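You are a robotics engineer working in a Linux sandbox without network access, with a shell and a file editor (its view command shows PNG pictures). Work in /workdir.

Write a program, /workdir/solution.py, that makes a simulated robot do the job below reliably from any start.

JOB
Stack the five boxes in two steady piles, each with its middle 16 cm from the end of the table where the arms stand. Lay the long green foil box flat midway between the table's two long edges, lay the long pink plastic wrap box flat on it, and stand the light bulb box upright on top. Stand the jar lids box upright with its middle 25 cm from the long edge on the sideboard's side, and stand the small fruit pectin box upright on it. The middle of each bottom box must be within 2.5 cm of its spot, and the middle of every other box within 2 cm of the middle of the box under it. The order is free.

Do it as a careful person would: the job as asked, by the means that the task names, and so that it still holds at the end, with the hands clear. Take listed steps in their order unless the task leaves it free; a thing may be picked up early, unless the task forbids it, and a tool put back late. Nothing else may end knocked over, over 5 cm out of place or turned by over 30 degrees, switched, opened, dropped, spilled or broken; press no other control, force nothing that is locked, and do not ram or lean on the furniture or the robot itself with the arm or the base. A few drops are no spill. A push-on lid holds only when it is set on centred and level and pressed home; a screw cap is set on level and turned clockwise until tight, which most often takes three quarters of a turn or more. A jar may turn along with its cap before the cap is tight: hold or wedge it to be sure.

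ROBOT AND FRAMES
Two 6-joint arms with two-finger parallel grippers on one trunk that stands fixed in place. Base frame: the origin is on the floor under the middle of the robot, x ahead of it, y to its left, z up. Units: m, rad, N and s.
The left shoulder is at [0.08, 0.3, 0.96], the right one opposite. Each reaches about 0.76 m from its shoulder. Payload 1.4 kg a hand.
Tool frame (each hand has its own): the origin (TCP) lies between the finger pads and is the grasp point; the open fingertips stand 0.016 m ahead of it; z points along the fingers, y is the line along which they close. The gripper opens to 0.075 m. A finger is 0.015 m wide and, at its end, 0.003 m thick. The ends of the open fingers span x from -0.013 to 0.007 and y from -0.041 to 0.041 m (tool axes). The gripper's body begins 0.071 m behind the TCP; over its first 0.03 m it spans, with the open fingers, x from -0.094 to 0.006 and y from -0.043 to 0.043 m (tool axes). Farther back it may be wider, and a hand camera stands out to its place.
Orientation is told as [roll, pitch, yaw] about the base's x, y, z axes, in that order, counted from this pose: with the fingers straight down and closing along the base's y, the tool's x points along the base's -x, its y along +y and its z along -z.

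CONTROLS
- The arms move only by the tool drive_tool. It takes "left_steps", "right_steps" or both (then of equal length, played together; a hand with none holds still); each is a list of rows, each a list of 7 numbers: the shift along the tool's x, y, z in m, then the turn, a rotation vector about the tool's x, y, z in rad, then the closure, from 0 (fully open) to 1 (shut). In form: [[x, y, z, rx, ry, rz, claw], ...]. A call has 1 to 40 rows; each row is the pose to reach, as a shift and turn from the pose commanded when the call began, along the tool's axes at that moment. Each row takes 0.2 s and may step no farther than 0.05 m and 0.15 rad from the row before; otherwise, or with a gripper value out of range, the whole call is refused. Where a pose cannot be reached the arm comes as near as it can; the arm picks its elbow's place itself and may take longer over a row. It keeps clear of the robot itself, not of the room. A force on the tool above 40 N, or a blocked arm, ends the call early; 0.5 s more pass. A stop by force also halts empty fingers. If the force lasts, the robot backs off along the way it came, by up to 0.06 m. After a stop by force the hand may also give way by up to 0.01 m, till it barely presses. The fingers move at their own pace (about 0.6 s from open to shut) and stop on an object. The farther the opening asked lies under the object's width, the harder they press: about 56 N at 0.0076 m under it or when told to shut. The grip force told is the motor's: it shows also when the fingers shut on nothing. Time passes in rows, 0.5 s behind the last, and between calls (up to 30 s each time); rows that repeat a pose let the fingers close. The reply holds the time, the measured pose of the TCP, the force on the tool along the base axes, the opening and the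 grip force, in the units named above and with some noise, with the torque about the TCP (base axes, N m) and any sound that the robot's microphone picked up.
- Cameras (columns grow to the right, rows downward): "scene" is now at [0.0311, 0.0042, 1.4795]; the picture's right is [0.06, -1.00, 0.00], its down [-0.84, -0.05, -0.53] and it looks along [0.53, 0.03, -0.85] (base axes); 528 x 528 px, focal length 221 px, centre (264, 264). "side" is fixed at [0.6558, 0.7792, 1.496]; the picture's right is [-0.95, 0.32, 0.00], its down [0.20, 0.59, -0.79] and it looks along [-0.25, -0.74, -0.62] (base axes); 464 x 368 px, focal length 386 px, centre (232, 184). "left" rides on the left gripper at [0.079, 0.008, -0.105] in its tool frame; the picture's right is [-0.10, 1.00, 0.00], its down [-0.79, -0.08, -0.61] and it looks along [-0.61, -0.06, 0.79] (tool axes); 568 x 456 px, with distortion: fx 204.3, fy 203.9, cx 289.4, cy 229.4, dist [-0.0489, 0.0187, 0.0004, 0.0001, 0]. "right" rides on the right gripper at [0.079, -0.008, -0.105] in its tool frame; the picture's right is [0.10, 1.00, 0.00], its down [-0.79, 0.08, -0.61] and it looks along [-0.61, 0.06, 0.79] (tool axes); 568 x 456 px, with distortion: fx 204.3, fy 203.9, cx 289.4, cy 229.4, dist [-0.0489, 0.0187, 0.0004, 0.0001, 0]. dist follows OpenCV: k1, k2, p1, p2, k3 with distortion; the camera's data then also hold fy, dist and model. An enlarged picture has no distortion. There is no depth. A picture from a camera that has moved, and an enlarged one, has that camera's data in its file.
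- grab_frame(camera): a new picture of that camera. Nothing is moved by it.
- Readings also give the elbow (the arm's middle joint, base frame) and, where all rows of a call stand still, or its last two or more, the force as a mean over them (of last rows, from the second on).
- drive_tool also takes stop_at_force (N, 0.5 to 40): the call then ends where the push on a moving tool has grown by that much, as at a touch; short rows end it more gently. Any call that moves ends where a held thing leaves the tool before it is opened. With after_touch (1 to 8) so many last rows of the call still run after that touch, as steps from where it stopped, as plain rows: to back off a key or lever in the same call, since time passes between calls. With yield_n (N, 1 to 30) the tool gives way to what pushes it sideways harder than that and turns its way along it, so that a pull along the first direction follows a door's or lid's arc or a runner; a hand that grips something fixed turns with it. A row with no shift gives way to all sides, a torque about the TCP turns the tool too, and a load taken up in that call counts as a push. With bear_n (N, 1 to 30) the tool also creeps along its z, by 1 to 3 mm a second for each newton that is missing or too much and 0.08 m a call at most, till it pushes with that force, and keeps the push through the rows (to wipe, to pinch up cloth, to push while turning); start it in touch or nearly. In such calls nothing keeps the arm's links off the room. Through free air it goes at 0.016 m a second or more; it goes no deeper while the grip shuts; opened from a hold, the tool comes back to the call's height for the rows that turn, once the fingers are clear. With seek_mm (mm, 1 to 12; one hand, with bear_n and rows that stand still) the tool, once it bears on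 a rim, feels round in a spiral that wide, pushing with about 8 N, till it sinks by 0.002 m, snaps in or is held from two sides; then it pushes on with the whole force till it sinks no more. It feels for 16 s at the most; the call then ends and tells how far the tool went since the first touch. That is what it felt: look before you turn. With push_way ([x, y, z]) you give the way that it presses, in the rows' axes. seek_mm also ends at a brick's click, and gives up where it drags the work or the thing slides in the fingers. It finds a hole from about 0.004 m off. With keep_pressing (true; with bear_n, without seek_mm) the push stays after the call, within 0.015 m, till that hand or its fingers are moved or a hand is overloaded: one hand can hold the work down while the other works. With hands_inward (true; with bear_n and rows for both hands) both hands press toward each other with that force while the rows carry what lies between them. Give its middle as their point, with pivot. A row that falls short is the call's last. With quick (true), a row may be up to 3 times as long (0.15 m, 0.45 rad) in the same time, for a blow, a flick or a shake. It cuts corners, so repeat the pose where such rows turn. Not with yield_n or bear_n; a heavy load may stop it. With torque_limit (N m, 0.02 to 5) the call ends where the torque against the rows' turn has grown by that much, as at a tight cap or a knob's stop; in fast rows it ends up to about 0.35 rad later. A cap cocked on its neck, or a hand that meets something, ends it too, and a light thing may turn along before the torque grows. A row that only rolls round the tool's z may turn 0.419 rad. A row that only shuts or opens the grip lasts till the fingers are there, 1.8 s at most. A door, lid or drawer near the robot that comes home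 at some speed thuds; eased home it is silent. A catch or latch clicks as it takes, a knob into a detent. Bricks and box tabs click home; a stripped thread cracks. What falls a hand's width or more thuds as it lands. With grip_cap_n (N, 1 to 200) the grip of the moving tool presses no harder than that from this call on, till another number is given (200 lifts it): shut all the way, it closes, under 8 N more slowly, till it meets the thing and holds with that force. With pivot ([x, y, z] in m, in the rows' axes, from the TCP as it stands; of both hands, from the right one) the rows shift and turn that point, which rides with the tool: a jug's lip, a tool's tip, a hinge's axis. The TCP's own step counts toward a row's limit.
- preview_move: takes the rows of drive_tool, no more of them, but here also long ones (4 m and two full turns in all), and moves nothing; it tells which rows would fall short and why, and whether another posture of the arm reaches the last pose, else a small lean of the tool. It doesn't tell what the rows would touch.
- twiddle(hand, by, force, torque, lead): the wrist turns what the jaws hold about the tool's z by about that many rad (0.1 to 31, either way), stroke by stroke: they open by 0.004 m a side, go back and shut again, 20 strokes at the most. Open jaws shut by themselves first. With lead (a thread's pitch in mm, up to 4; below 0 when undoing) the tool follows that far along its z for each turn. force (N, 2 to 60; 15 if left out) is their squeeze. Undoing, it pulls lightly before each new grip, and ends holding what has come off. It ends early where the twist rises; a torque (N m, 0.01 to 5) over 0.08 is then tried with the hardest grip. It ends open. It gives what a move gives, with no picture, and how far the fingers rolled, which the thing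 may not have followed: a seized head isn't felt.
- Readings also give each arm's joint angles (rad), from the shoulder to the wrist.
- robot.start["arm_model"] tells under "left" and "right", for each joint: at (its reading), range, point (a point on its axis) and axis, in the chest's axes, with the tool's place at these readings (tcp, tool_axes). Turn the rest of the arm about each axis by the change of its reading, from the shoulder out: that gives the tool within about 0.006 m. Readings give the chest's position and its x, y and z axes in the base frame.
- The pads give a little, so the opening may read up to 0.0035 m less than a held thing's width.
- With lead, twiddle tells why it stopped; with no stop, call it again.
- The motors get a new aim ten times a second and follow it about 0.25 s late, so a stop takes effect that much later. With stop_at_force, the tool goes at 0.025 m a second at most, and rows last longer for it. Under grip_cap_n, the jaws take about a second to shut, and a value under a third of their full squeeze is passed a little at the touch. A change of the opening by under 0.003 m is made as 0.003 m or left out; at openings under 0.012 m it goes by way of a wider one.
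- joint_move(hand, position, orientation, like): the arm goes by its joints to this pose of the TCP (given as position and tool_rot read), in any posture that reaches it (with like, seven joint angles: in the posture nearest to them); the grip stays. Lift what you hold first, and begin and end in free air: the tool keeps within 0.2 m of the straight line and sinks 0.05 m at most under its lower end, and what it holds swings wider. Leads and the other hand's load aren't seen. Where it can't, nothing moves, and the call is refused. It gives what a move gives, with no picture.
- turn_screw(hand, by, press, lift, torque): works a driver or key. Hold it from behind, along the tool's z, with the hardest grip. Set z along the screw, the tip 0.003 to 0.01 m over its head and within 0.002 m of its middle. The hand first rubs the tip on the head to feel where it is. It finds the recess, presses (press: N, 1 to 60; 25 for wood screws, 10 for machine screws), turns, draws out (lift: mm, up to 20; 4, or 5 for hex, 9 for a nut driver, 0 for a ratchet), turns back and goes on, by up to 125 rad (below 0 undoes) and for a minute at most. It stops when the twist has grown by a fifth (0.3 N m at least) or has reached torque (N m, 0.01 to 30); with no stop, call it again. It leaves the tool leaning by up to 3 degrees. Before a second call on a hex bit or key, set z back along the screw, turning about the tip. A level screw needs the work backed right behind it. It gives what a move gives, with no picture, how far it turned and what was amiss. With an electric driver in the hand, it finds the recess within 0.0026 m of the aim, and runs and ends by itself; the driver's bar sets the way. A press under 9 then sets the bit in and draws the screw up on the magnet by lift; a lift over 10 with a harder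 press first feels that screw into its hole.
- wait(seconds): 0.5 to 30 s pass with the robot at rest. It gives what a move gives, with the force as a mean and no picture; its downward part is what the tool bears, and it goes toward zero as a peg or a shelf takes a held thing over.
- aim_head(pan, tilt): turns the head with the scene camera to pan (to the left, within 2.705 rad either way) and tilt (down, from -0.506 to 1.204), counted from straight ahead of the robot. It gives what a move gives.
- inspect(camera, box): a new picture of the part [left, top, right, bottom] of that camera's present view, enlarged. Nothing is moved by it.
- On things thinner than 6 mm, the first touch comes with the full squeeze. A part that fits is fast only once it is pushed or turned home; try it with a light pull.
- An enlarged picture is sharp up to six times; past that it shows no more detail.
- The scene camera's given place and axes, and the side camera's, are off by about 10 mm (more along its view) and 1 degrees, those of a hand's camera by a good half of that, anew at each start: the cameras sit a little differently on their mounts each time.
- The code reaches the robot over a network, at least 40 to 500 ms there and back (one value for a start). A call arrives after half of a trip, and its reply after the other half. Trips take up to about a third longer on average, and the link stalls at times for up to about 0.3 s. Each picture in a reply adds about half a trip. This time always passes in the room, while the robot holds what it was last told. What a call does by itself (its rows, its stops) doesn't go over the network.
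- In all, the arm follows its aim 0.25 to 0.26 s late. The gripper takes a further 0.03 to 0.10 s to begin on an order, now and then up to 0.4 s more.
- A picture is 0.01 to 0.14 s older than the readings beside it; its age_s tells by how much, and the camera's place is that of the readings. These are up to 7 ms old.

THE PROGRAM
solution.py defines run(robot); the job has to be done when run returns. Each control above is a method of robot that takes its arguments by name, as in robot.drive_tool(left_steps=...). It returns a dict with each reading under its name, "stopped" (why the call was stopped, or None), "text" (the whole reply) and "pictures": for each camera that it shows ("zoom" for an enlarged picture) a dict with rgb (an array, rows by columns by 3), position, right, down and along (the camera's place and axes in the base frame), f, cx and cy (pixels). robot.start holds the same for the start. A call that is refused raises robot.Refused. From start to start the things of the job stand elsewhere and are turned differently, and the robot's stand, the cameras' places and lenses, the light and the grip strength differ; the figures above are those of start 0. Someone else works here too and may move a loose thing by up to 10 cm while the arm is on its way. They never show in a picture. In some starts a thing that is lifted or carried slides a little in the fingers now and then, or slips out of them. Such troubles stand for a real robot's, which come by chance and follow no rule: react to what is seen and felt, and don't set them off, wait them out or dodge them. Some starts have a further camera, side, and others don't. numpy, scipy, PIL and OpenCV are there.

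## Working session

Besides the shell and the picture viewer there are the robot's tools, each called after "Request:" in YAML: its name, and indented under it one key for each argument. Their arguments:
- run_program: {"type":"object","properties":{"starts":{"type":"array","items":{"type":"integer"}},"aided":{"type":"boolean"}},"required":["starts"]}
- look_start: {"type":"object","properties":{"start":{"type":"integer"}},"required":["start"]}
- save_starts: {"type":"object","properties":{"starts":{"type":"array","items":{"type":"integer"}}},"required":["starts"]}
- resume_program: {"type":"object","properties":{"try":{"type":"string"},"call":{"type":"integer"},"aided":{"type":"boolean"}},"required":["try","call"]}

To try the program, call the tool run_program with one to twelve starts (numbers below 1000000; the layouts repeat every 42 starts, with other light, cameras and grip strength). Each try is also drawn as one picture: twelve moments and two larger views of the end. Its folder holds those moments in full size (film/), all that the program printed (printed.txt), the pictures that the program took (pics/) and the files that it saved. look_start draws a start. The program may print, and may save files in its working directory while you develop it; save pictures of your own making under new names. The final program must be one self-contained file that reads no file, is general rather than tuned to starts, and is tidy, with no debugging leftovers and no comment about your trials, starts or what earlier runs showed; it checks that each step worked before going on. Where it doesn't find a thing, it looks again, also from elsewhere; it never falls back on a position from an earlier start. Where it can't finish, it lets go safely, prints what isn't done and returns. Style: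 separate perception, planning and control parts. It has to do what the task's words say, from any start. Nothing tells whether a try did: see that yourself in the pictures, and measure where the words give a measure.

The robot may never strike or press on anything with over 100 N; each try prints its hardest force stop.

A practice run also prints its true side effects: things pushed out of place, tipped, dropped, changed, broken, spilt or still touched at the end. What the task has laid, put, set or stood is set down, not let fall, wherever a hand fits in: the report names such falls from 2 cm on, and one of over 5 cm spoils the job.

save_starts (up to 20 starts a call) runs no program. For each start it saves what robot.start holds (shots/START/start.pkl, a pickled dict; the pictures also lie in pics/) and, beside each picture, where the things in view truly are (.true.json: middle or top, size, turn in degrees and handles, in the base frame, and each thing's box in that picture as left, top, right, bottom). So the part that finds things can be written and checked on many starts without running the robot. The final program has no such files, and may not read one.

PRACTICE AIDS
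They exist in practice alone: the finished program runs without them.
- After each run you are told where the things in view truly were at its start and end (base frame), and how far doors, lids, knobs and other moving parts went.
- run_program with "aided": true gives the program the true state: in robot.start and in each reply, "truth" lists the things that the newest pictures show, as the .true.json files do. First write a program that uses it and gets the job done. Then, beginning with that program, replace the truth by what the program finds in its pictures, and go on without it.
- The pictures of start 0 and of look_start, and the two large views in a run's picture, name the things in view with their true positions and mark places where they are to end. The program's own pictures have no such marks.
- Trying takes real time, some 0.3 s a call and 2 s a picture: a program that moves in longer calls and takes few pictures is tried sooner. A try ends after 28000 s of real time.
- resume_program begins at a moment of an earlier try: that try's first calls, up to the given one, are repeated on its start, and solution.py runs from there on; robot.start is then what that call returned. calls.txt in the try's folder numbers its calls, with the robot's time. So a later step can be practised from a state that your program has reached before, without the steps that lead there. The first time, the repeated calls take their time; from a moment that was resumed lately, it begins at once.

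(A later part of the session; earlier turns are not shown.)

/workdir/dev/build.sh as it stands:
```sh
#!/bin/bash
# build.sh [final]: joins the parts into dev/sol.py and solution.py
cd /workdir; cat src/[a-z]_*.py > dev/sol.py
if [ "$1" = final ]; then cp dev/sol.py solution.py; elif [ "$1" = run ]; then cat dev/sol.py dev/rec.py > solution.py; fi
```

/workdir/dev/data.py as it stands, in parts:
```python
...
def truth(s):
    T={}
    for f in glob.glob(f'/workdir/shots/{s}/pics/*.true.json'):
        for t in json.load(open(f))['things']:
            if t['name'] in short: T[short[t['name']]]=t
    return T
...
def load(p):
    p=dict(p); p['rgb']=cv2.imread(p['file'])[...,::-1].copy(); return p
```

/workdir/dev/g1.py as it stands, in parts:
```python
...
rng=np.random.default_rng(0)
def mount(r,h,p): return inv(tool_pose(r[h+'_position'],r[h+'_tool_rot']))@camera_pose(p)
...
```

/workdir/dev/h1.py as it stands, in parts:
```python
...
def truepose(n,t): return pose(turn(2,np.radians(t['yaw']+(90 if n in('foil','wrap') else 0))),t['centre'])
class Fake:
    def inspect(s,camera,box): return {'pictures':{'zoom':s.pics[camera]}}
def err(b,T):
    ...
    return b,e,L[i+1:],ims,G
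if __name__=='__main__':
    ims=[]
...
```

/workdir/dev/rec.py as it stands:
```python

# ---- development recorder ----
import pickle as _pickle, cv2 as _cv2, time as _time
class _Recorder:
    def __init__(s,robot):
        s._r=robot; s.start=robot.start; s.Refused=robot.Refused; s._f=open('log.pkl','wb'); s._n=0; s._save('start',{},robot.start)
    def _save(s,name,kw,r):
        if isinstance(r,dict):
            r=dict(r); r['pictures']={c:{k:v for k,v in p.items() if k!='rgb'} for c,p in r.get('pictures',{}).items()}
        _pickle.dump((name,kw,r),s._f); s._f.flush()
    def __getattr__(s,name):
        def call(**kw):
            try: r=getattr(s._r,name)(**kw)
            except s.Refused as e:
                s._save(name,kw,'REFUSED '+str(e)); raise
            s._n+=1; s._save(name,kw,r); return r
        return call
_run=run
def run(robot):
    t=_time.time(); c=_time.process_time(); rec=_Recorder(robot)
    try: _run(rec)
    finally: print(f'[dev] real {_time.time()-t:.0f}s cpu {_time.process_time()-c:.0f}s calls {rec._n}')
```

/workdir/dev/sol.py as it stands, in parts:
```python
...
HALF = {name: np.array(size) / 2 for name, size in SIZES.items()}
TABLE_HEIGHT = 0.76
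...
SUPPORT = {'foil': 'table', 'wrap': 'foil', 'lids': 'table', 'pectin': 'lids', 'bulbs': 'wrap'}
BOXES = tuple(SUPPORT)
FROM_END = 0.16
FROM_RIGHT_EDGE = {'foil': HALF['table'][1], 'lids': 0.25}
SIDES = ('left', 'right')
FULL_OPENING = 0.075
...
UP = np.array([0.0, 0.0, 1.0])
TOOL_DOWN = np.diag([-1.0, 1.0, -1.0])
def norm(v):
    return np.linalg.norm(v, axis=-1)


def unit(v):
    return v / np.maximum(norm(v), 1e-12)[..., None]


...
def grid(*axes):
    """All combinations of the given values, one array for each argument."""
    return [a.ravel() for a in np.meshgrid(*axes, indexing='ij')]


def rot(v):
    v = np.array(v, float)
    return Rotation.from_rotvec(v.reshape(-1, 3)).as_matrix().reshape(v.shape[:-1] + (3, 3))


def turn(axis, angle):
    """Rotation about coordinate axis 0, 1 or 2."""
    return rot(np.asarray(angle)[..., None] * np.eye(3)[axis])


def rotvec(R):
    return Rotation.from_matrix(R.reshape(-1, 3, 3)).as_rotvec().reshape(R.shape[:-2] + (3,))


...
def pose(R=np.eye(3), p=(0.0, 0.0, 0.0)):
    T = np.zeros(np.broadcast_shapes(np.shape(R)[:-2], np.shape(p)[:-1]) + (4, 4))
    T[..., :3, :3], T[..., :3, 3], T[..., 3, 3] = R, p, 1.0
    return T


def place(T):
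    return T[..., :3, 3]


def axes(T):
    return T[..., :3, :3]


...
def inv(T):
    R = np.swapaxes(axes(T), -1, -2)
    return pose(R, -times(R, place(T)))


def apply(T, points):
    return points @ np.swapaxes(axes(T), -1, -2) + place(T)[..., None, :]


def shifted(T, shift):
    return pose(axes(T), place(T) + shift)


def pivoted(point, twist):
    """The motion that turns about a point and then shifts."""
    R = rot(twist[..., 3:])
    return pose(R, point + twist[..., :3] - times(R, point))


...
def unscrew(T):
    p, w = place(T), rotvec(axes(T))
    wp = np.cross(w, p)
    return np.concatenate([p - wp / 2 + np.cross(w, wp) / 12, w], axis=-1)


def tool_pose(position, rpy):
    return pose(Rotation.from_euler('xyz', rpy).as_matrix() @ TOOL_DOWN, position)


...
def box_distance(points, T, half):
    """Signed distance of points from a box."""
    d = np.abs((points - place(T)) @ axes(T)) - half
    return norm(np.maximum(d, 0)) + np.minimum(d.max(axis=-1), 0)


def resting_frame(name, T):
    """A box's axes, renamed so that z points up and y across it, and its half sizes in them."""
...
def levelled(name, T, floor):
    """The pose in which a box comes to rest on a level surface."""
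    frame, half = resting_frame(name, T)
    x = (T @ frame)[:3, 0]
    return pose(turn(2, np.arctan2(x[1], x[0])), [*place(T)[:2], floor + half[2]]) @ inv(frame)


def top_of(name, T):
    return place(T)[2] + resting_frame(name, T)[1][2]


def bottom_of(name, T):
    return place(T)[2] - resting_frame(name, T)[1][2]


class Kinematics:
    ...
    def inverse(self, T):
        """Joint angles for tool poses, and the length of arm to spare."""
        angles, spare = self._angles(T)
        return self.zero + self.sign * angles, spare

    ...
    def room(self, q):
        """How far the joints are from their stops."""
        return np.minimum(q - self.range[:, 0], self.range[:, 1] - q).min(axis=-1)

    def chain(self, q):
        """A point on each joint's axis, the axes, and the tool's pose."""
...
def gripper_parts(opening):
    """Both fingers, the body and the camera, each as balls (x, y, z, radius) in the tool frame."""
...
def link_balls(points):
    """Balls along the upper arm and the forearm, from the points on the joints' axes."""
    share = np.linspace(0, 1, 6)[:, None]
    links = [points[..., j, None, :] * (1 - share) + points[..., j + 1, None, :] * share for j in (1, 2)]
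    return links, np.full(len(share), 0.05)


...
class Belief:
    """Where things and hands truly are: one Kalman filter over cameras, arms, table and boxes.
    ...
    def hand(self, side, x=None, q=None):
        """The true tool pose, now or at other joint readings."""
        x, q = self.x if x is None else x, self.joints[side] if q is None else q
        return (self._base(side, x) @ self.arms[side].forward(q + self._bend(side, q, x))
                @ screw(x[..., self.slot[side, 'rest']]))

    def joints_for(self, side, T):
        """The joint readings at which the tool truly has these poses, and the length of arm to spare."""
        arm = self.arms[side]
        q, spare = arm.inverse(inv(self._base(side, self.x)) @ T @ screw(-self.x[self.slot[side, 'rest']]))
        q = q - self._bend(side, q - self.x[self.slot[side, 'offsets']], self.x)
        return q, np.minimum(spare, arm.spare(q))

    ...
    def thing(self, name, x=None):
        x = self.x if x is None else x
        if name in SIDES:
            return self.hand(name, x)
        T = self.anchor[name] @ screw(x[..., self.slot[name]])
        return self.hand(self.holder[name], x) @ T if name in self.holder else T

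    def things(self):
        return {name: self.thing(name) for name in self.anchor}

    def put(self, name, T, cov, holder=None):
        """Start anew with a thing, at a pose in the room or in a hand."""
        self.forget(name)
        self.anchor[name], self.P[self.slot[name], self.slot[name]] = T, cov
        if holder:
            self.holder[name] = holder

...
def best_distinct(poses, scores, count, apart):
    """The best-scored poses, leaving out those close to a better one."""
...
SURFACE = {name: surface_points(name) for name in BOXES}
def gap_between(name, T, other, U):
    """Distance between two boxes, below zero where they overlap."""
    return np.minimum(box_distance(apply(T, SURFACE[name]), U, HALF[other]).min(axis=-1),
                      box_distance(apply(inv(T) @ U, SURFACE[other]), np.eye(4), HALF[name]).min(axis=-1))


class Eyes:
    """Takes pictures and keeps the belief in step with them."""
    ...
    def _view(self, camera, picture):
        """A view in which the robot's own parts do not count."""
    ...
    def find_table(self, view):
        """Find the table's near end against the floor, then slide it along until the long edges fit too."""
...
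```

```bash
cd /workdir/src; cat > e_plan.py <<'E'


# ======================================================================================
# Planning
# ======================================================================================

LIFT = 0.025        # how high a box is carried over what it stood on or is to stand on
VIEW_BACK = 0.05    # how much farther back than need be a hand takes its first look

# Centres and half sizes of what is to be kept clear of: the robot's shelf in the base frame;
# the table, the chairs' backs and the tableware from the middle of the table's near end.
SHELF = ((0.03, 0.0, 0.84), (0.13, 0.42, 0.05))
FURNITURE = {
    'table': ((0.85, 0.0, -0.1), (0.85, 0.48, 0.1)),
    'left chairs': ((0.85, 0.9, -0.2), (0.7, 0.14, 0.42)),
    'right chairs': ((0.85, -0.9, -0.2), (0.7, 0.14, 0.42)),
    'tableware': ((0.9, 0.0, 0.1), (0.28, 0.13, 0.13)),
}


@dataclass
class Move:
    """One box's way from where it is to a target pose."""
    name: str
    side: str
    entry: np.ndarray       # the tool in the box's frame, before the fingers close
    grasp: np.ndarray       # the same once the box has lined up with the pads
    back: float             # how far behind that, along the fingers, they are clear of the box
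    opening: float
    target: np.ndarray
    cost: float


def backed(T, distance):
    return T @ pose(p=-np.asarray(distance)[..., None] * UP)


def shortfall(value, wanted, least):
    """A cost that is nil from the wanted value up, one at the least value, and endless under it."""
    return np.where(value < least, np.inf, np.clip((wanted - value) / (wanted - least), 0, 1) ** 2)


def between(A, B, shares):
    """Poses on the straight way from A to B."""
    shares = np.asarray(shares)[:, None]
    return pose(rot(shares * rotvec(axes(B) @ axes(A).T)) @ axes(A), place(A) + shares * (place(B) - place(A)))


def way_lengths(T):
    """The way travelled along poses, a turn counting as the way of a point 0.2 m off."""
    steps = unscrew(inv(T[:-1]) @ T[1:])
    return np.append(0, np.cumsum(norm(steps * [1, 1, 1, 0.2, 0.2, 0.2])))


class Layout:
    """Where the table and the boxes are, or would be, and what that means for the job."""

    def __init__(self, things):
        self.things = things
        self.boxes = {name: T for name, T in things.items() if name != 'table'}
        self.end = pose(axes(things['table']), place(things['table'] @ pose(p=-HALF['table'] * [1, 0, 0])))
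        self.end[2, 3] = TABLE_HEIGHT

    def changed(self, name, T):
        return Layout(self.things | {name: T})

    def obstacles(self, without=None):
        return ([(pose(p=SHELF[0]), SHELF[1])]
                + [(self.end @ pose(p=centre), half) for centre, half in FURNITURE.values()]
                + [(T, HALF[name]) for name, T in self.boxes.items() if name != without])

    def floor_under(self, name, T):
        """The height of what a box comes down on from this pose."""
        points = apply(T, SURFACE[name])
        tops = [top_of(other, U) for other, U in self.boxes.items() if other != name
                and top_of(other, U) < bottom_of(name, T) + 0.015
                and box_distance(points * [1, 1, 0] + place(U) * UP, U, HALF[other]).min() < 0]
        return max(tops, default=TABLE_HEIGHT)

    def goal(self, name):
        """Where a box belongs: on its support as that stands, or else as that is to stand."""
        support = SUPPORT[name]
        if support == 'table':
            return self.end @ pose(p=(FROM_END, FROM_RIGHT_EDGE[name] - HALF['table'][1], HALF[name][2]))
        under = self.boxes[support] if self.is_placed(support) else self.goal(support)
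        return levelled(name, under, top_of(support, under))

    def is_placed(self, name, tolerance=None):
        support = SUPPORT[name]
        if name not in self.boxes or support != 'table' and not self.is_placed(support):
            return False
        T = self.boxes[name]
        miss = place(T) - place(self.goal(name))
        tolerance = tolerance or (0.02 if support == 'table' else 0.015)
        return T[2, 2] > np.cos(0.12) and abs(miss[2]) < 0.012 and norm(miss[:2]) < tolerance

    def unplaced(self):
        return [name for name in BOXES if not self.is_placed(name)]

    def resting_on(self, name):
        return [other for other, U in self.boxes.items() if other != name
                and bottom_of(other, U) > top_of(name, self.boxes[name]) - 0.015
                and gap_between(other, U, name, self.boxes[name]) < 0.01]

    def uppermost(self, name):
        above = self.resting_on(name)
        return self.uppermost(above[0]) if above else name

    def in_the_way(self, name):
        """Boxes that lie on this one, or on or close beside its goal."""
        goal = self.goal(name)
        return self.resting_on(name) + [
            other for other, U in self.boxes.items() if other != name and not self.is_placed(other)
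            and gap_between(name, goal, other, U) < 0.022]


class Planner:
    def __init__(self, belief):
        self.belief, self.rng = belief, np.random.default_rng(0)

    def layout(self):
        return Layout(self.belief.things())

    # ---- what is possible

    def strain(self, side, T):
        """The cost of holding the tool at these poses; endless where the arm cannot."""
        q, spare = self.belief.joints_for(side, T)
        return shortfall(spare, 0.02, 0.003) + shortfall(self.belief.arms[side].room(q), 0.15, 0.035)

    @staticmethod
    def clearance(T, balls, obstacles):
        centres = apply(T, balls[:, :3])
        return np.min([(box_distance(centres, U, half) - balls[:, 3]).min(axis=-1) for U, half in obstacles], axis=0)

    def body_clearance(self, side, T, obstacles):
        """The clearance of the gripper's body, its camera and the forearm."""
        arm = self.belief.arms[side]
        links, radii = link_balls(arm.chain(arm.inverse(T)[0])[0])
        forearm = np.min([box_distance(links[1], U, half).min(axis=-1) for U, half in obstacles], axis=0) - radii[0]
        return np.minimum(forearm, self.clearance(T, np.vstack(gripper_parts(0)[2:]), obstacles))

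    def tightness(self, side, name, layout, tools, back):
        """The cost of passing between the grip and its back-off pose, and the best opening for it."""
        way = backed(tools[:, None], back[:, None] * [0, 0.3, 0.6, 1])
        own, others = [(layout.boxes[name], HALF[name])], layout.obstacles(without=name)
        cost = 3 * shortfall(self.body_clearance(side, way, own).min(axis=1), 0.018, 0.006)
        cost += 3 * shortfall(self.body_clearance(side, way, others).min(axis=1), 0.025, 0.008)
        width = 2 * resting_frame(name, layout.boxes[name])[1][1]
        openings = sorted({min(FULL_OPENING, width + extra) for extra in (0.03, 0.02, 0.014, 0.01)}, reverse=True)
        costs = []
        for opening in openings:
            fingers = np.vstack(gripper_parts(opening)[:2])
            costs.append(3 * shortfall(self.clearance(way[:, :3], fingers, own).min(axis=1), 0.008, 0.002)
                         + 3 * shortfall(self.clearance(way[:, :3], fingers, others).min(axis=1), 0.012, -0.001))
        return cost + np.min(costs, axis=0), np.array(openings)[np.argmin(costs, axis=0)]

    # ---- grasps

    @staticmethod
    def grasps(name, T, askew):
        """Ways to take a box by its broad sides: entries, grasps, back-offs and costs."""
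        frame, half = resting_frame(name, T)
        long = half[0] > 0.1
        offsets = np.array([0, 0.02, 0.035, 0.05, 0.08, 0.11] if long else [0, 0.012, 0.025, 0.04])
        offsets = offsets[offsets < half[0] - 0.017]
        depths = np.minimum((0.028, 0.018), 2 * half[2] - (0.03, 0.037))
        flip, tilt, offset, depth, lean, skew = grid(
            (0, np.pi), np.radians(np.arange(-60, 61, 5)), np.union1d(-offsets, offsets), depths,
            np.radians((-12, -8, -4, 0, 4, 8, 12) if askew else (0,)),
            np.radians((-20, -10, 0, 10, 20) if askew else (0,)))
        grasp = pose(turn(2, flip) @ turn(1, tilt) @ TOOL_DOWN, np.stack([offset, 0 * offset, half[2] - depth], axis=1))
        middle = place(backed(grasp, (depth / np.cos(tilt) - 0.016) / 2))
        entry = pivoted(middle, np.stack([0 * lean] * 3 + [lean, 0 * lean, skew], axis=1)) @ grasp
        cost = ((tilt / 0.7) ** 2 + (offset / (0.035 if long else 0.025)) ** 2 + 60 * (depths[0] - depth)
                + (lean / 0.1) ** 2 + (skew / 0.2) ** 2)
        return frame @ entry, frame @ grasp, (depth + 0.034) / np.cos(tilt), cost

    def lifted(self, side, T):
        """Tool poses just above the given ones: straight up, or drawn in a little where the arm is short."""
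        inward = unit((self.belief.arms[side].base - place(T)) * [1, 1, 0])
        straight = shifted(T, LIFT * UP)
        short = self.belief.joints_for(side, straight)[1] < 0.008
        return shifted(straight, 0.012 * inward * short[..., None])

    def _transfers(self, side, name, layout, targets, askew):
        """The best move with one hand to each target."""
        T = layout.boxes[name]
        entry, grasp, back, cost = self.grasps(name, T, askew)
        cost = cost + 2 * self.strain(side, T @ entry)
        entry, grasp, back, cost = (a[np.isfinite(cost)] for a in (entry, grasp, back, cost))
        if not len(cost):
            return
        cost = cost + self.strain(side, backed(T @ entry, back + 0.01)) + self.strain(side, self.lifted(side, T @ entry))
        for target in targets:
            tools = target @ grasp
            turning = norm(rotvec(axes(target) @ axes(T).T))
            total = (cost + 2 * self.strain(side, tools) + self.strain(side, shifted(tools, LIFT * UP))
                     + self.strain(side, backed(tools, back)) + (0.1 * turning if turning < 2.6 else np.inf))
            order, best = np.argsort(total)[:min(np.isfinite(total).sum(), 600)], None
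            for batch in np.array_split(order, len(order) // 40 + 1):
                if not len(batch) or best and total[batch[0]] >= best.cost - 0.3:
                    break
                taking, openings = self.tightness(side, name, layout, T @ entry[batch], back[batch])
                leaving, _ = self.tightness(side, name, layout.changed(name, target), tools[batch], back[batch])
                costs = total[batch] + taking + leaving
                k = costs.argmin()
                if costs[k] < (best.cost if best else np.inf):
                    i = batch[k]
                    best = Move(name, side, entry[i], grasp[i], back[i], openings[k], target, costs[k])
            if best:
                yield best

    def transfer(self, name, layout, target, sides=SIDES, askew=True):
        """The best move that brings a box to a pose, or to that pose turned end for end."""
        targets = [target, pose(turn(2, np.pi) @ axes(target), place(target))]
        best = None
        for crooked in (False, True) if askew else (False,):
            moves = [move for side in sides for move in self._transfers(side, name, layout, targets, crooked)]
            best = min(moves, key=lambda move: move.cost, default=best)
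            if best and best.cost < 6:
                break
        return best

    # ---- the order of work

    def spots(self, name, layout):
        """Free poses on the table where a box could wait, the handiest first."""
        T, long = layout.boxes[name], HALF[name][0] > 0.1
        frame = resting_frame(name, T)[0]
        heading = (inv(layout.end) @ T @ frame)[:3, 0]
        x, y, yaw, upright = grid(np.arange(0.07 if not long else 0.11, 0.24 if long else 0.19, 0.02),
                                  np.arange(-0.4, 0.401, 0.02), (0, np.arctan2(heading[1], heading[0])), (1, 0))
        lying = np.where(upright[:, None, None], np.eye(4), inv(frame))
        height = np.where(upright, HALF[name][2], resting_frame(name, T)[1][2])
        spots = layout.end @ pose(turn(2, yaw), np.stack([x, y, height], axis=1)) @ lying
        spots = spots[(upright == 1) | (T[2, 2] < 0.9)]
        around = [(other, U) for other, U in layout.boxes.items() if other != name]
        around += [(other, layout.goal(other)) for other in layout.unplaced()
                   if SUPPORT[other] == 'table' and other != name]
        gap = np.min([gap_between(name, spots, other, U) for other, U in around], axis=0)
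        reach = np.min([norm(place(spots)[:, :2] - arm.base[:2]) for arm in self.belief.arms.values()], axis=0)
        cost = (4 * shortfall(gap, 0.06, 0.024) + 5 * norm(place(spots) - place(T))
                + 3 * norm(place(spots) - place(layout.goal(name))) + (np.maximum(np.abs(reach - 0.4), 0.04) / 0.08) ** 2
                + 1 - np.abs((inv(layout.end) @ spots)[:, 0, 0]) + 3 * (1 - spots[:, 2, 2]))
        return best_distinct(spots[np.isfinite(cost)], -cost[np.isfinite(cost)], 10, 0.035)

    def detour(self, mover, name, layout):
        """A move that sets one box aside, and its cost together with that of then placing the named box."""
        best = None, np.inf
        for rank, spot in enumerate(self.spots(mover, layout)):
            move = self.transfer(mover, layout, spot)
            if move:
                after = layout.changed(mover, move.target)
                free = Layout({n: T for n, T in after.things.items() if n not in after.in_the_way(name)})
                onward = self.transfer(name, free, after.goal(name), askew=False)
                cost = move.cost + (onward.cost if onward else 40) + 0.3 * rank
                best = min(best, (move, cost), key=lambda option: option[1])
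                if best[1] < 8 + rank:
                    break
        return best

    def next_move(self, name):
        """The next step towards having a box in its place, or None."""
        layout = self.layout()
        blockers = layout.in_the_way(name)
        if blockers:
            return self.detour(layout.uppermost(blockers[0]), name, layout)[0]
        direct = self.transfer(name, layout, layout.goal(name))
        options = [(direct, direct.cost)] if direct else []
        movers = [name] + [other for other in layout.unplaced() if other != name and other in layout.boxes
                           and min(gap_between(name, T, other, layout.boxes[other])
                                   for T in (layout.boxes[name], layout.goal(name))) < 0.15]
        for mover in movers:
            if min((cost for _, cost in options), default=np.inf) > 9:
                move, cost = self.detour(layout.uppermost(mover), name, layout)
                options.append((move, 0.7 * cost + 1))
        return min(options, key=lambda option: option[1])[0]

    # ---- ways

    def line(self, side, goal):
        """Joint readings along the straight way to a true pose, or None."""
        start = self.belief.hand(side)
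        steps = int(way_lengths(np.array([start, goal]))[-1] / 0.01) + 2
        q, spare = self.belief.joints_for(side, between(start, goal, np.linspace(0, 1, steps)[1:]))
        reachable = spare[-1] > 0.0005 and self.belief.arms[side].room(q[-1]) > 0.01
        return np.vstack([self.belief.joints[side], q]) if reachable else None

    def way_clearance(self, side, T, obstacles):
        """The clearance of an arm with its fingers as they are and with what they hold."""
        belief = self.belief
        balls = gripper_parts(belief.opening[side])[:2]
        for name in (name for name, holder in belief.holder.items() if holder == side):
            points = apply(inv(belief.hand(side)) @ belief.thing(name), SURFACE[name])
            balls.append(np.column_stack([points, np.zeros(len(points))]))
        return np.minimum(self.clearance(T, np.vstack(balls), obstacles), self.body_clearance(side, T, obstacles))

    def _free_way(self, side, goal, boldness):
        """A way through joint space that rises after the start and before the goal."""
        arm, corners = self.belief.arms[side], [self.belief.joints[side], goal]
        detours = [end + boldness * self.rng.normal((0, -0.35, 0, 0, 0, 0), (0.15, 0.2, 0.3, 0.3, 0.1, 0.1))
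                   for end in corners]
        corners[1:1] = [np.clip(q, arm.range[:, 0] + 0.2, arm.range[:, 1] - 0.08)
                        for q in detours if boldness and self.rng.random() < 0.7]
        legs = [np.linspace(a, b, int(norm(b - a) / 0.06) + 2)[1:] for a, b in zip(corners, corners[1:])]
        return np.vstack([corners[0], *legs])

    def _level_way(self, side, goal, boldness):
        """A way on which a held box keeps its bearing, or None if the arm cannot follow it."""
        start = self.belief.hand(side)
        top = max(start[2, 3], goal[2, 3]) + 0.1 * boldness * self.rng.random() ** 2
        corners = between(start, goal, [0, *np.sort(self.rng.random(2)).round(1), 1])
        corners[1:3, 2, 3] = top
        corners[1:3, :2, 3] += boldness * self.rng.normal((-0.02, 0), 0.05, (2, 2))
        lengths = np.diff(way_lengths(corners))
        legs = [between(A, B, np.linspace(0, 1, int(length / 0.012) + 2)[1:])
                for A, B, length in zip(corners, corners[1:], lengths)]
        q, spare = self.belief.joints_for(side, np.concatenate(legs))
        q = np.vstack([self.belief.joints[side], q])
        followable = (spare.min() > 0.001 and self.belief.arms[side].room(q[1:]).min() > 0.02
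                      and np.abs(np.diff(q, axis=0)).max() < 0.5)
        return q if followable else None

    def route(self, side, goal, margin):
        """Joint readings along a clear way to a true pose, or None."""
        belief = self.belief
        held = next((name for name, holder in belief.holder.items() if holder == side), None)
        obstacles, end = self.layout().obstacles(without=held), belief.joints_for(side, goal)[0]
        best, best_cost = None, np.inf
        for attempt in range(300):
            boldness = min(attempt / 10, self.rng.uniform(0.2, 1.3))
            q = self._level_way(side, goal, boldness) if held else self._free_way(side, end, boldness)
            if q is None:
                continue
            T = belief.hand(side, q=q)
            way, clear = way_lengths(T), self.way_clearance(side, T, obstacles)
            wanted = np.minimum(margin, np.minimum(clear[0] + 0.15 * way, clear[-1] + 0.15 * (way[-1] - way)))
            lack = np.max(wanted - clear)
            cost = way[-1] + 60 * lack + (3 * (T[:, 2, 3].mean() - T[0, 2, 3]) if held else 0)
            if cost < best_cost and (clear > 0.6 * wanted - 0.002).all():
                best, best_cost, best_lack = q, cost, lack
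            if best is not None and attempt >= (40 if held else 0) and best_lack < 0.002 + attempt * 5e-5:
                break
        return best

    def viewpoints(self, side, earlier):
        """High poses from which a hand's camera sees the boxes, those most unlike earlier ones first."""
        belief, layout, sign = self.belief, self.layout(), 1 if side == 'left' else -1
        draws = self.rng.uniform((0.25, 0.0, 0.97, -0.7, -0.9, -1.5), (0.6, 0.42, 1.06, 0.7, 0.1, 1.5), (1500, 6))
        T = tool_pose(draws[:, :3] * [1, sign, 1], draws[:, 3:])
        T = T[self.strain(side, T) < 0.1]
        T = T[self.way_clearance(side, T, layout.obstacles()) > 0.08]
        X = apply(inv(T @ belief.mount[side]), np.array([place(U) for U in layout.boxes.values()]))
        shown = ((np.abs(X[..., 0]) < 1.05 * X[..., 2]) & (X[..., 1] < -0.1 * np.abs(X[..., 2]))
                 & (X[..., 1] > -0.85 * X[..., 2])).sum(axis=1)
        q = belief.joints_for(side, T)[0]
        unlike = np.min([norm((q - other) * [1, 1, 1, 1, 1.5, 0.5]) for other in earlier], axis=0) if earlier else 0
        return T[np.argsort(-np.minimum(shown, 3 if earlier else 5) - unlike)[:5]]
E
../dev/build.sh; cd ../dev; cat > p1.py <<'E'
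from h1 import *
TAB={}
def table_of(s):
    import pickle
    if not os.path.exists('../v/tabs.pkl'):
        out={}
        for k in range(42):
            st=data.start(k); b=Belief(st); e=Eyes(None,b); v=e._view('scene',st['pictures']['scene']); ok=e.find_table(v)
            out[k]=place(b.thing('table'))[:2]-[.85,0] if ok else None; print(k,out[k] if not ok else np.round(out[k]*100,1))
        pickle.dump(out,open('../v/tabs.pkl','wb'))
    return np.round(pickle.load(open('../v/tabs.pkl','rb'))[s]/.05)*.05
def world(s,jit=None):
    st=data.start(s); b=Belief(st); t=table_of(s)
    b.put('table',pose(p=(t[0]+.85,t[1],.7475)),np.zeros((6,6)))
    for n,t in data.truth(s).items():
        if n!='table': b.put(n,levelled(n,truepose(n,t),.76),np.zeros((6,6)))
    return b
def desc(m,b):
    T=b.thing(m.name); fr=resting_frame(m.name,T)[0]; G=inv(fr)@m.grasp; sk=np.degrees(rotvec(axes(inv(fr)@m.entry)@axes(G).T))
    return f"{m.name[0]}{m.side[0].upper()} t{np.degrees(np.arccos(-G[2,2])):.0f} u{abs(G[0,3])*1000:.0f}"+(f" sk{sk[0]:.0f}/{sk[2]:.0f}" if norm(sk)>1 else '')+f" o{m.opening*1000:.0f} c{m.cost:.1f}"
if __name__=='__main__':
  table_of(0)
  for s in map(int,sys.argv[1:]):
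    b=world(s); P=Planner(b); out=[]; t0=time.time()
    for k in range(12):
        todo=P.layout().unplaced()
        if not todo: break
        m=P.next_move(todo[0])
        if m is None: out.append('STUCK '+todo[0]); break
        d=desc(m,b); b.put(m.name,m.target,np.zeros((6,6))); out.append(d+('' if P.layout().is_placed(m.name) else ' aside'))
    print(s,' | '.join(out),f'{time.time()-t0:.0f}s',flush=True)
E
export OMP_NUM_THREADS=1 OPENBLAS_NUM_THREADS=1; python3 p1.py | paste -sd' '; python3 p1.py $(seq 0 20) > o1 & python3 p1.py $(seq 21 41) > o2; wait; cat o1 o2
```

```text
0 [40.9  6.4] 1 [35.2 13.7] 2 [35.8 10.9] 3 [34.6  9.3] 4 [ 40.2 -42.1] 5 [40.2 62.2] 6 [34.6 10. ] 7 [39.7 14.7] 8 [35.1 11.2] 9 [39.5 13.7] 10 [35.4 11.3] 11 [35.4 17. ] 12 [29.4 10.4] 13 [31.3  2.6] 14 [34.6  9.3] 15 [34.7 10.7] 16 [35.1 14.6] 17 [39.6 10.1] 18 [29.8 16.2] 19 [29.  11.1] 20 [35.3 14. ] 21 [40.5 44. ] 22 [38.2 14. ] 23 [29.9  9.7] 24 [39.3  8.4] 25 [40.7  5.6] 26 [38.9  5.6] 27 [34.1  7.5] 28 [30.1 12.3] 29 [41.1  9.2] 30 [39.5 15.1] 31 [36.1 16. ] 32 [36.8 12.8] 33 [29.   3.4] 34 None 35 [29.2  4.3] 36 None 37 [34.6  4.9] 38 [36.3 10.9] 39 [28.7 13. ] 40 [34.8  9.4] 41 [40.5  9.5]
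0 fR t30 u35 o75 c2.1 | wL t25 u20 o75 c0.7 | pR t15 u0 o58 c0.1 aside | lR t15 u0 o65 c0.3 | pR t25 u0 o58 c0.4 | bL t35 u12 o75 c1.5 1s
1 wL t5 u0 o75 c0.0 aside | fL t20 u0 o75 c0.3 | wL t10 u0 o75 c0.1 | lR t30 u0 o65 c1.6 | pR t20 u0 o58 c0.4 | bL t20 u0 o75 c0.8 1s
2 wL t25 u0 o75 c0.4 aside | fL t35 u50 o75 c2.8 | wL t10 u0 o75 c0.1 | lR t25 u0 sk-4/0 o65 c1.4 | pR t20 u0 o58 c0.2 | bL t25 u12 o75 c1.6 1s
3 wL t10 u0 o75 c0.1 aside | fR t30 u35 o75 c5.0 | wL t10 u0 o70 c0.1 | lR t10 u0 o65 c0.2 | pR t20 u0 o58 c0.2 | bL t25 u0 o75 c0.9 1s
4 fR t50 u50 sk-4/10 o75 c7.0 | wL t30 u20 o75 c1.4 aside | wR t15 u0 o75 c0.1 | lR t40 u12 o65 c3.2 | pR t45 u0 o58 c1.4 | STUCK bulbs 11s
5 fL t45 u50 o70 c3.5 | wL t30 u20 o75 c1.3 | bL t5 u0 o75 c0.5 aside | bL t5 u0 o75 c0.4 aside | bL t5 u0 o75 c0.4 aside | bL t5 u0 o75 c0.4 aside | bL t5 u0 o75 c0.4 aside | bL t5 u0 o75 c0.4 aside | bL t5 u0 o75 c0.4 aside | bL t5 u0 o75 c0.4 aside | bL t5 u0 o75 c0.4 aside | bL t5 u0 o75 c0.4 aside 55s
6 wL t15 u0 o75 c0.1 aside | fL t25 u0 o75 c0.7 | wL t10 u0 o75 c0.1 | lR t10 u0 o65 c0.2 | pR t20 u0 o58 c0.2 | bL t25 u0 o75 c0.9 1s
7 wL t20 u0 o75 c0.2 aside | fL t40 u50 o75 c3.3 | wL t20 u0 o75 c0.2 | lR t20 u12 o65 c1.1 | pR t30 u0 o58 c0.7 | bL t30 u0 o75 c1.1 1s
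8 wL t25 u0 o75 c0.5 aside | fR t30 u35 o75 c2.2 | wL t10 u0 o75 c0.1 | lR t10 u0 o65 c0.2 | pR t20 u0 o58 c0.2 | bL t25 u0 o75 c0.9 1s
9 wL t25 u20 o75 c0.9 aside | fL t20 u0 o75 c0.2 | wL t20 u0 o75 c0.2 | lR t25 u0 sk-8/-10 o65 c3.3 | pR t30 u0 o58 c0.6 | bL t55 u25 sk-0/-10 o75 c8.2 2s
10 wL t15 u0 o75 c0.1 aside | fL t30 u20 o75 c1.3 | wL t10 u0 o75 c0.1 | lR t10 u0 o65 c0.2 | pR t20 u0 o58 c0.2 | bL t25 u0 o75 c0.9 1s
11 fL t30 u20 o75 c1.3 | wL t25 u20 o75 c0.7 | lR t15 u0 o65 c0.3 | pR t20 u0 o58 c0.4 | bL t20 u0 o75 c0.8 1s
12 fL t25 u0 o75 c0.4 | wL t5 u0 o75 c0.0 | lR t0 u0 o65 c0.2 | pR t10 u0 o58 c0.1 | bL t15 u0 o75 c0.8 1s
13 wL t20 u0 o64 c1.4 aside | fL t20 u0 o75 c0.2 | wL t5 u0 o75 c0.1 | lR t0 u0 o65 c0.2 | pR t10 u0 o58 c0.1 | bL t20 u0 o75 c0.8 1s
14 fL t30 u20 o75 c1.4 | wL t10 u0 o75 c0.1 | lR t10 u0 o65 c0.2 | pR t20 u0 o58 c0.2 | bL t25 u0 o75 c0.9 1s
15 wL t0 u0 o75 c0.0 aside | fL t15 u0 o75 c0.1 | wL t10 u0 o75 c0.1 | lR t10 u12 o55 c0.5 | pR t20 u0 o58 c0.2 | bL t25 u0 o75 c0.9 1s
16 wL t0 u0 o75 c0.0 aside | fL t25 u0 o75 c0.4 | wL t10 u0 o75 c0.1 | lR t15 u0 sk-4/0 o65 c0.8 | pR t20 u0 o58 c0.4 | bL t20 u0 o75 c0.8 1s
17 wL t25 u0 o75 c0.5 aside | fL t30 u35 o75 c1.7 | wL t20 u0 o75 c0.4 | lR t20 u0 o65 c0.4 | pR t25 u0 o58 c0.5 | bL t30 u0 sk-4/-0 o75 c2.6 2s
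18 wL t5 u0 o75 c0.0 aside | fL t15 u0 o75 c0.1 | wL t0 u0 o75 c0.0 | lR t5 u12 o55 c0.4 | pR t15 u0 o58 c0.1 | bL t15 u0 o75 c0.7 1s
19 wL t10 u0 o75 c0.1 aside | fL t20 u0 o75 c0.2 | wL t5 u0 o75 c0.0 | lR t0 u0 o55 c0.2 | pR t10 u0 o58 c0.1 | bL t15 u0 o75 c0.8 1s
20 wL t25 u0 o75 c0.4 aside | fL t30 u35 o75 c1.7 | wL t10 u0 o75 c0.1 | lR t15 u0 sk-4/0 o65 c0.8 | pR t20 u0 o58 c0.4 | bL t20 u0 o75 c0.8 1s
21 bL t0 u0 sk-12/0 o75 c9.6 aside | fL t55 u50 sk4/-10 o75 c6.0 | wL t20 u0 o75 c0.2 | bL t5 u0 o75 c0.4 aside | bL t5 u0 o75 c0.4 aside | bL t5 u0 o75 c0.4 aside | bL t5 u0 o75 c0.4 aside | bL t5 u0 o75 c0.4 aside | bL t5 u0 o75 c0.4 aside | bL t5 u0 o75 c0.4 aside | bL t5 u0 o75 c0.4 aside | bL t5 u0 o75 c0.4 aside 134s
22 wL t25 u20 o75 c0.7 aside | fL t25 u0 o75 c0.6 | wL t20 u0 o75 c0.2 | lR t25 u0 o65 c0.5 | pR t30 u0 o58 c0.7 | bL t45 u0 sk-8/0 o75 c6.7 1s
23 fL t25 u0 o75 c0.4 | wL t15 u0 o75 c0.1 | lR t0 u0 o65 c0.2 | pR t10 u0 o58 c0.1 | bL t15 u0 o75 c0.8 1s
24 wL t5 u0 o75 c0.0 aside | fR t40 u50 o75 c3.3 | wL t20 u0 o75 c0.4 | lR t30 u0 sk-4/-10 o65 c2.5 | pR t25 u0 o58 c0.5 | bL t35 u0 sk-12/-0 o75 c10.6 aside | bL t35 u0 o75 c1.1 7s
25 fR t30 u35 o75 c2.1 | wL t35 u50 o64 c2.9 | lR t15 u0 o65 c0.3 | pR t25 u0 o58 c0.4 | bL t40 u0 o75 c1.5 1s
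26 wL t25 u20 o75 c0.7 aside | fR t30 u35 o75 c2.1 | wL t25 u0 o75 c0.6 | lR t15 u0 o65 c0.3 | pR t25 u0 o58 c0.4 | bL t0 u0 sk-12/0 o75 c8.6 aside | bL t40 u0 o75 c1.4 5s
27 wL t25 u0 o75 c0.4 aside | fL t25 u0 o75 c0.4 | wL t15 u0 o75 c0.2 | lR t5 u0 sk-4/0 o65 c0.9 | pR t15 u0 o58 c0.1 | bL t25 u12 o75 c1.4 1s
28 fL t10 u0 o75 c0.1 | wL t5 u0 o70 c0.0 | lR t0 u0 o65 c0.2 | pR t10 u0 o58 c0.1 | bL t15 u0 o75 c0.8 1s
29 wL t15 u0 o75 c0.2 aside | fR t40 u50 o75 c3.3 | wL t20 u0 o75 c0.4 | lR t20 u0 sk-4/0 o65 c1.6 | pR t25 u0 o58 c0.5 | bL t35 u0 o75 c1.3 1s
30 wL t30 u20 o75 c1.3 aside | fL t20 u0 o75 c0.3 | wL t20 u0 o75 c0.2 | pR t5 u0 o58 c0.0 aside | lR t25 u0 sk-8/-10 o65 c3.4 | pR t30 u0 o58 c0.6 | bL t45 u0 sk-8/0 o75 c6.7 3s
31 wL t10 u0 o75 c0.1 aside | fL t20 u0 o75 c0.3 | wL t10 u0 o75 c0.1 | lR t15 u0 sk-4/0 o65 c0.8 | pR t20 u0 o58 c0.4 | bL t20 u0 o75 c0.8 2s
32 wL t15 u0 o75 c0.1 aside | fL t15 u0 o75 c0.1 | wL t10 u0 o75 c0.1 | lR t15 u0 o65 c0.3 | pR t20 u0 o58 c0.4 | bL t40 u0 o75 c1.9 1s
33 wL t0 u0 o75 c0.0 aside | fR t20 u0 o75 c0.3 | wL t5 u0 o75 c0.1 | lR t0 u0 o65 c0.2 | pR t10 u0 o58 c0.1 | bL t20 u0 o75 c0.8 1sTraceback (most recent call last):
  File "/workdir/dev/p1.py", line 24, in <module>
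    b=world(s); P=Planner(b); out=[]; t0=time.time()
  File "/workdir/dev/p1.py", line 13, in world
    st=data.start(s); b=Belief(st); t=table_of(s)
                                      ~~~~~~~~^^^
  File "/workdir/dev/p1.py", line 11, in table_of
    return np.round(pickle.load(open('../v/tabs.pkl','rb'))[s]/.05)*.05
                    ~~~~~~~~~~~~~~~~~~~~~~~~~~~~~~~~~~~~~~~~~~^~~~
TypeError: unsupported operand type(s) for /: 'NoneType' and 'float'
```

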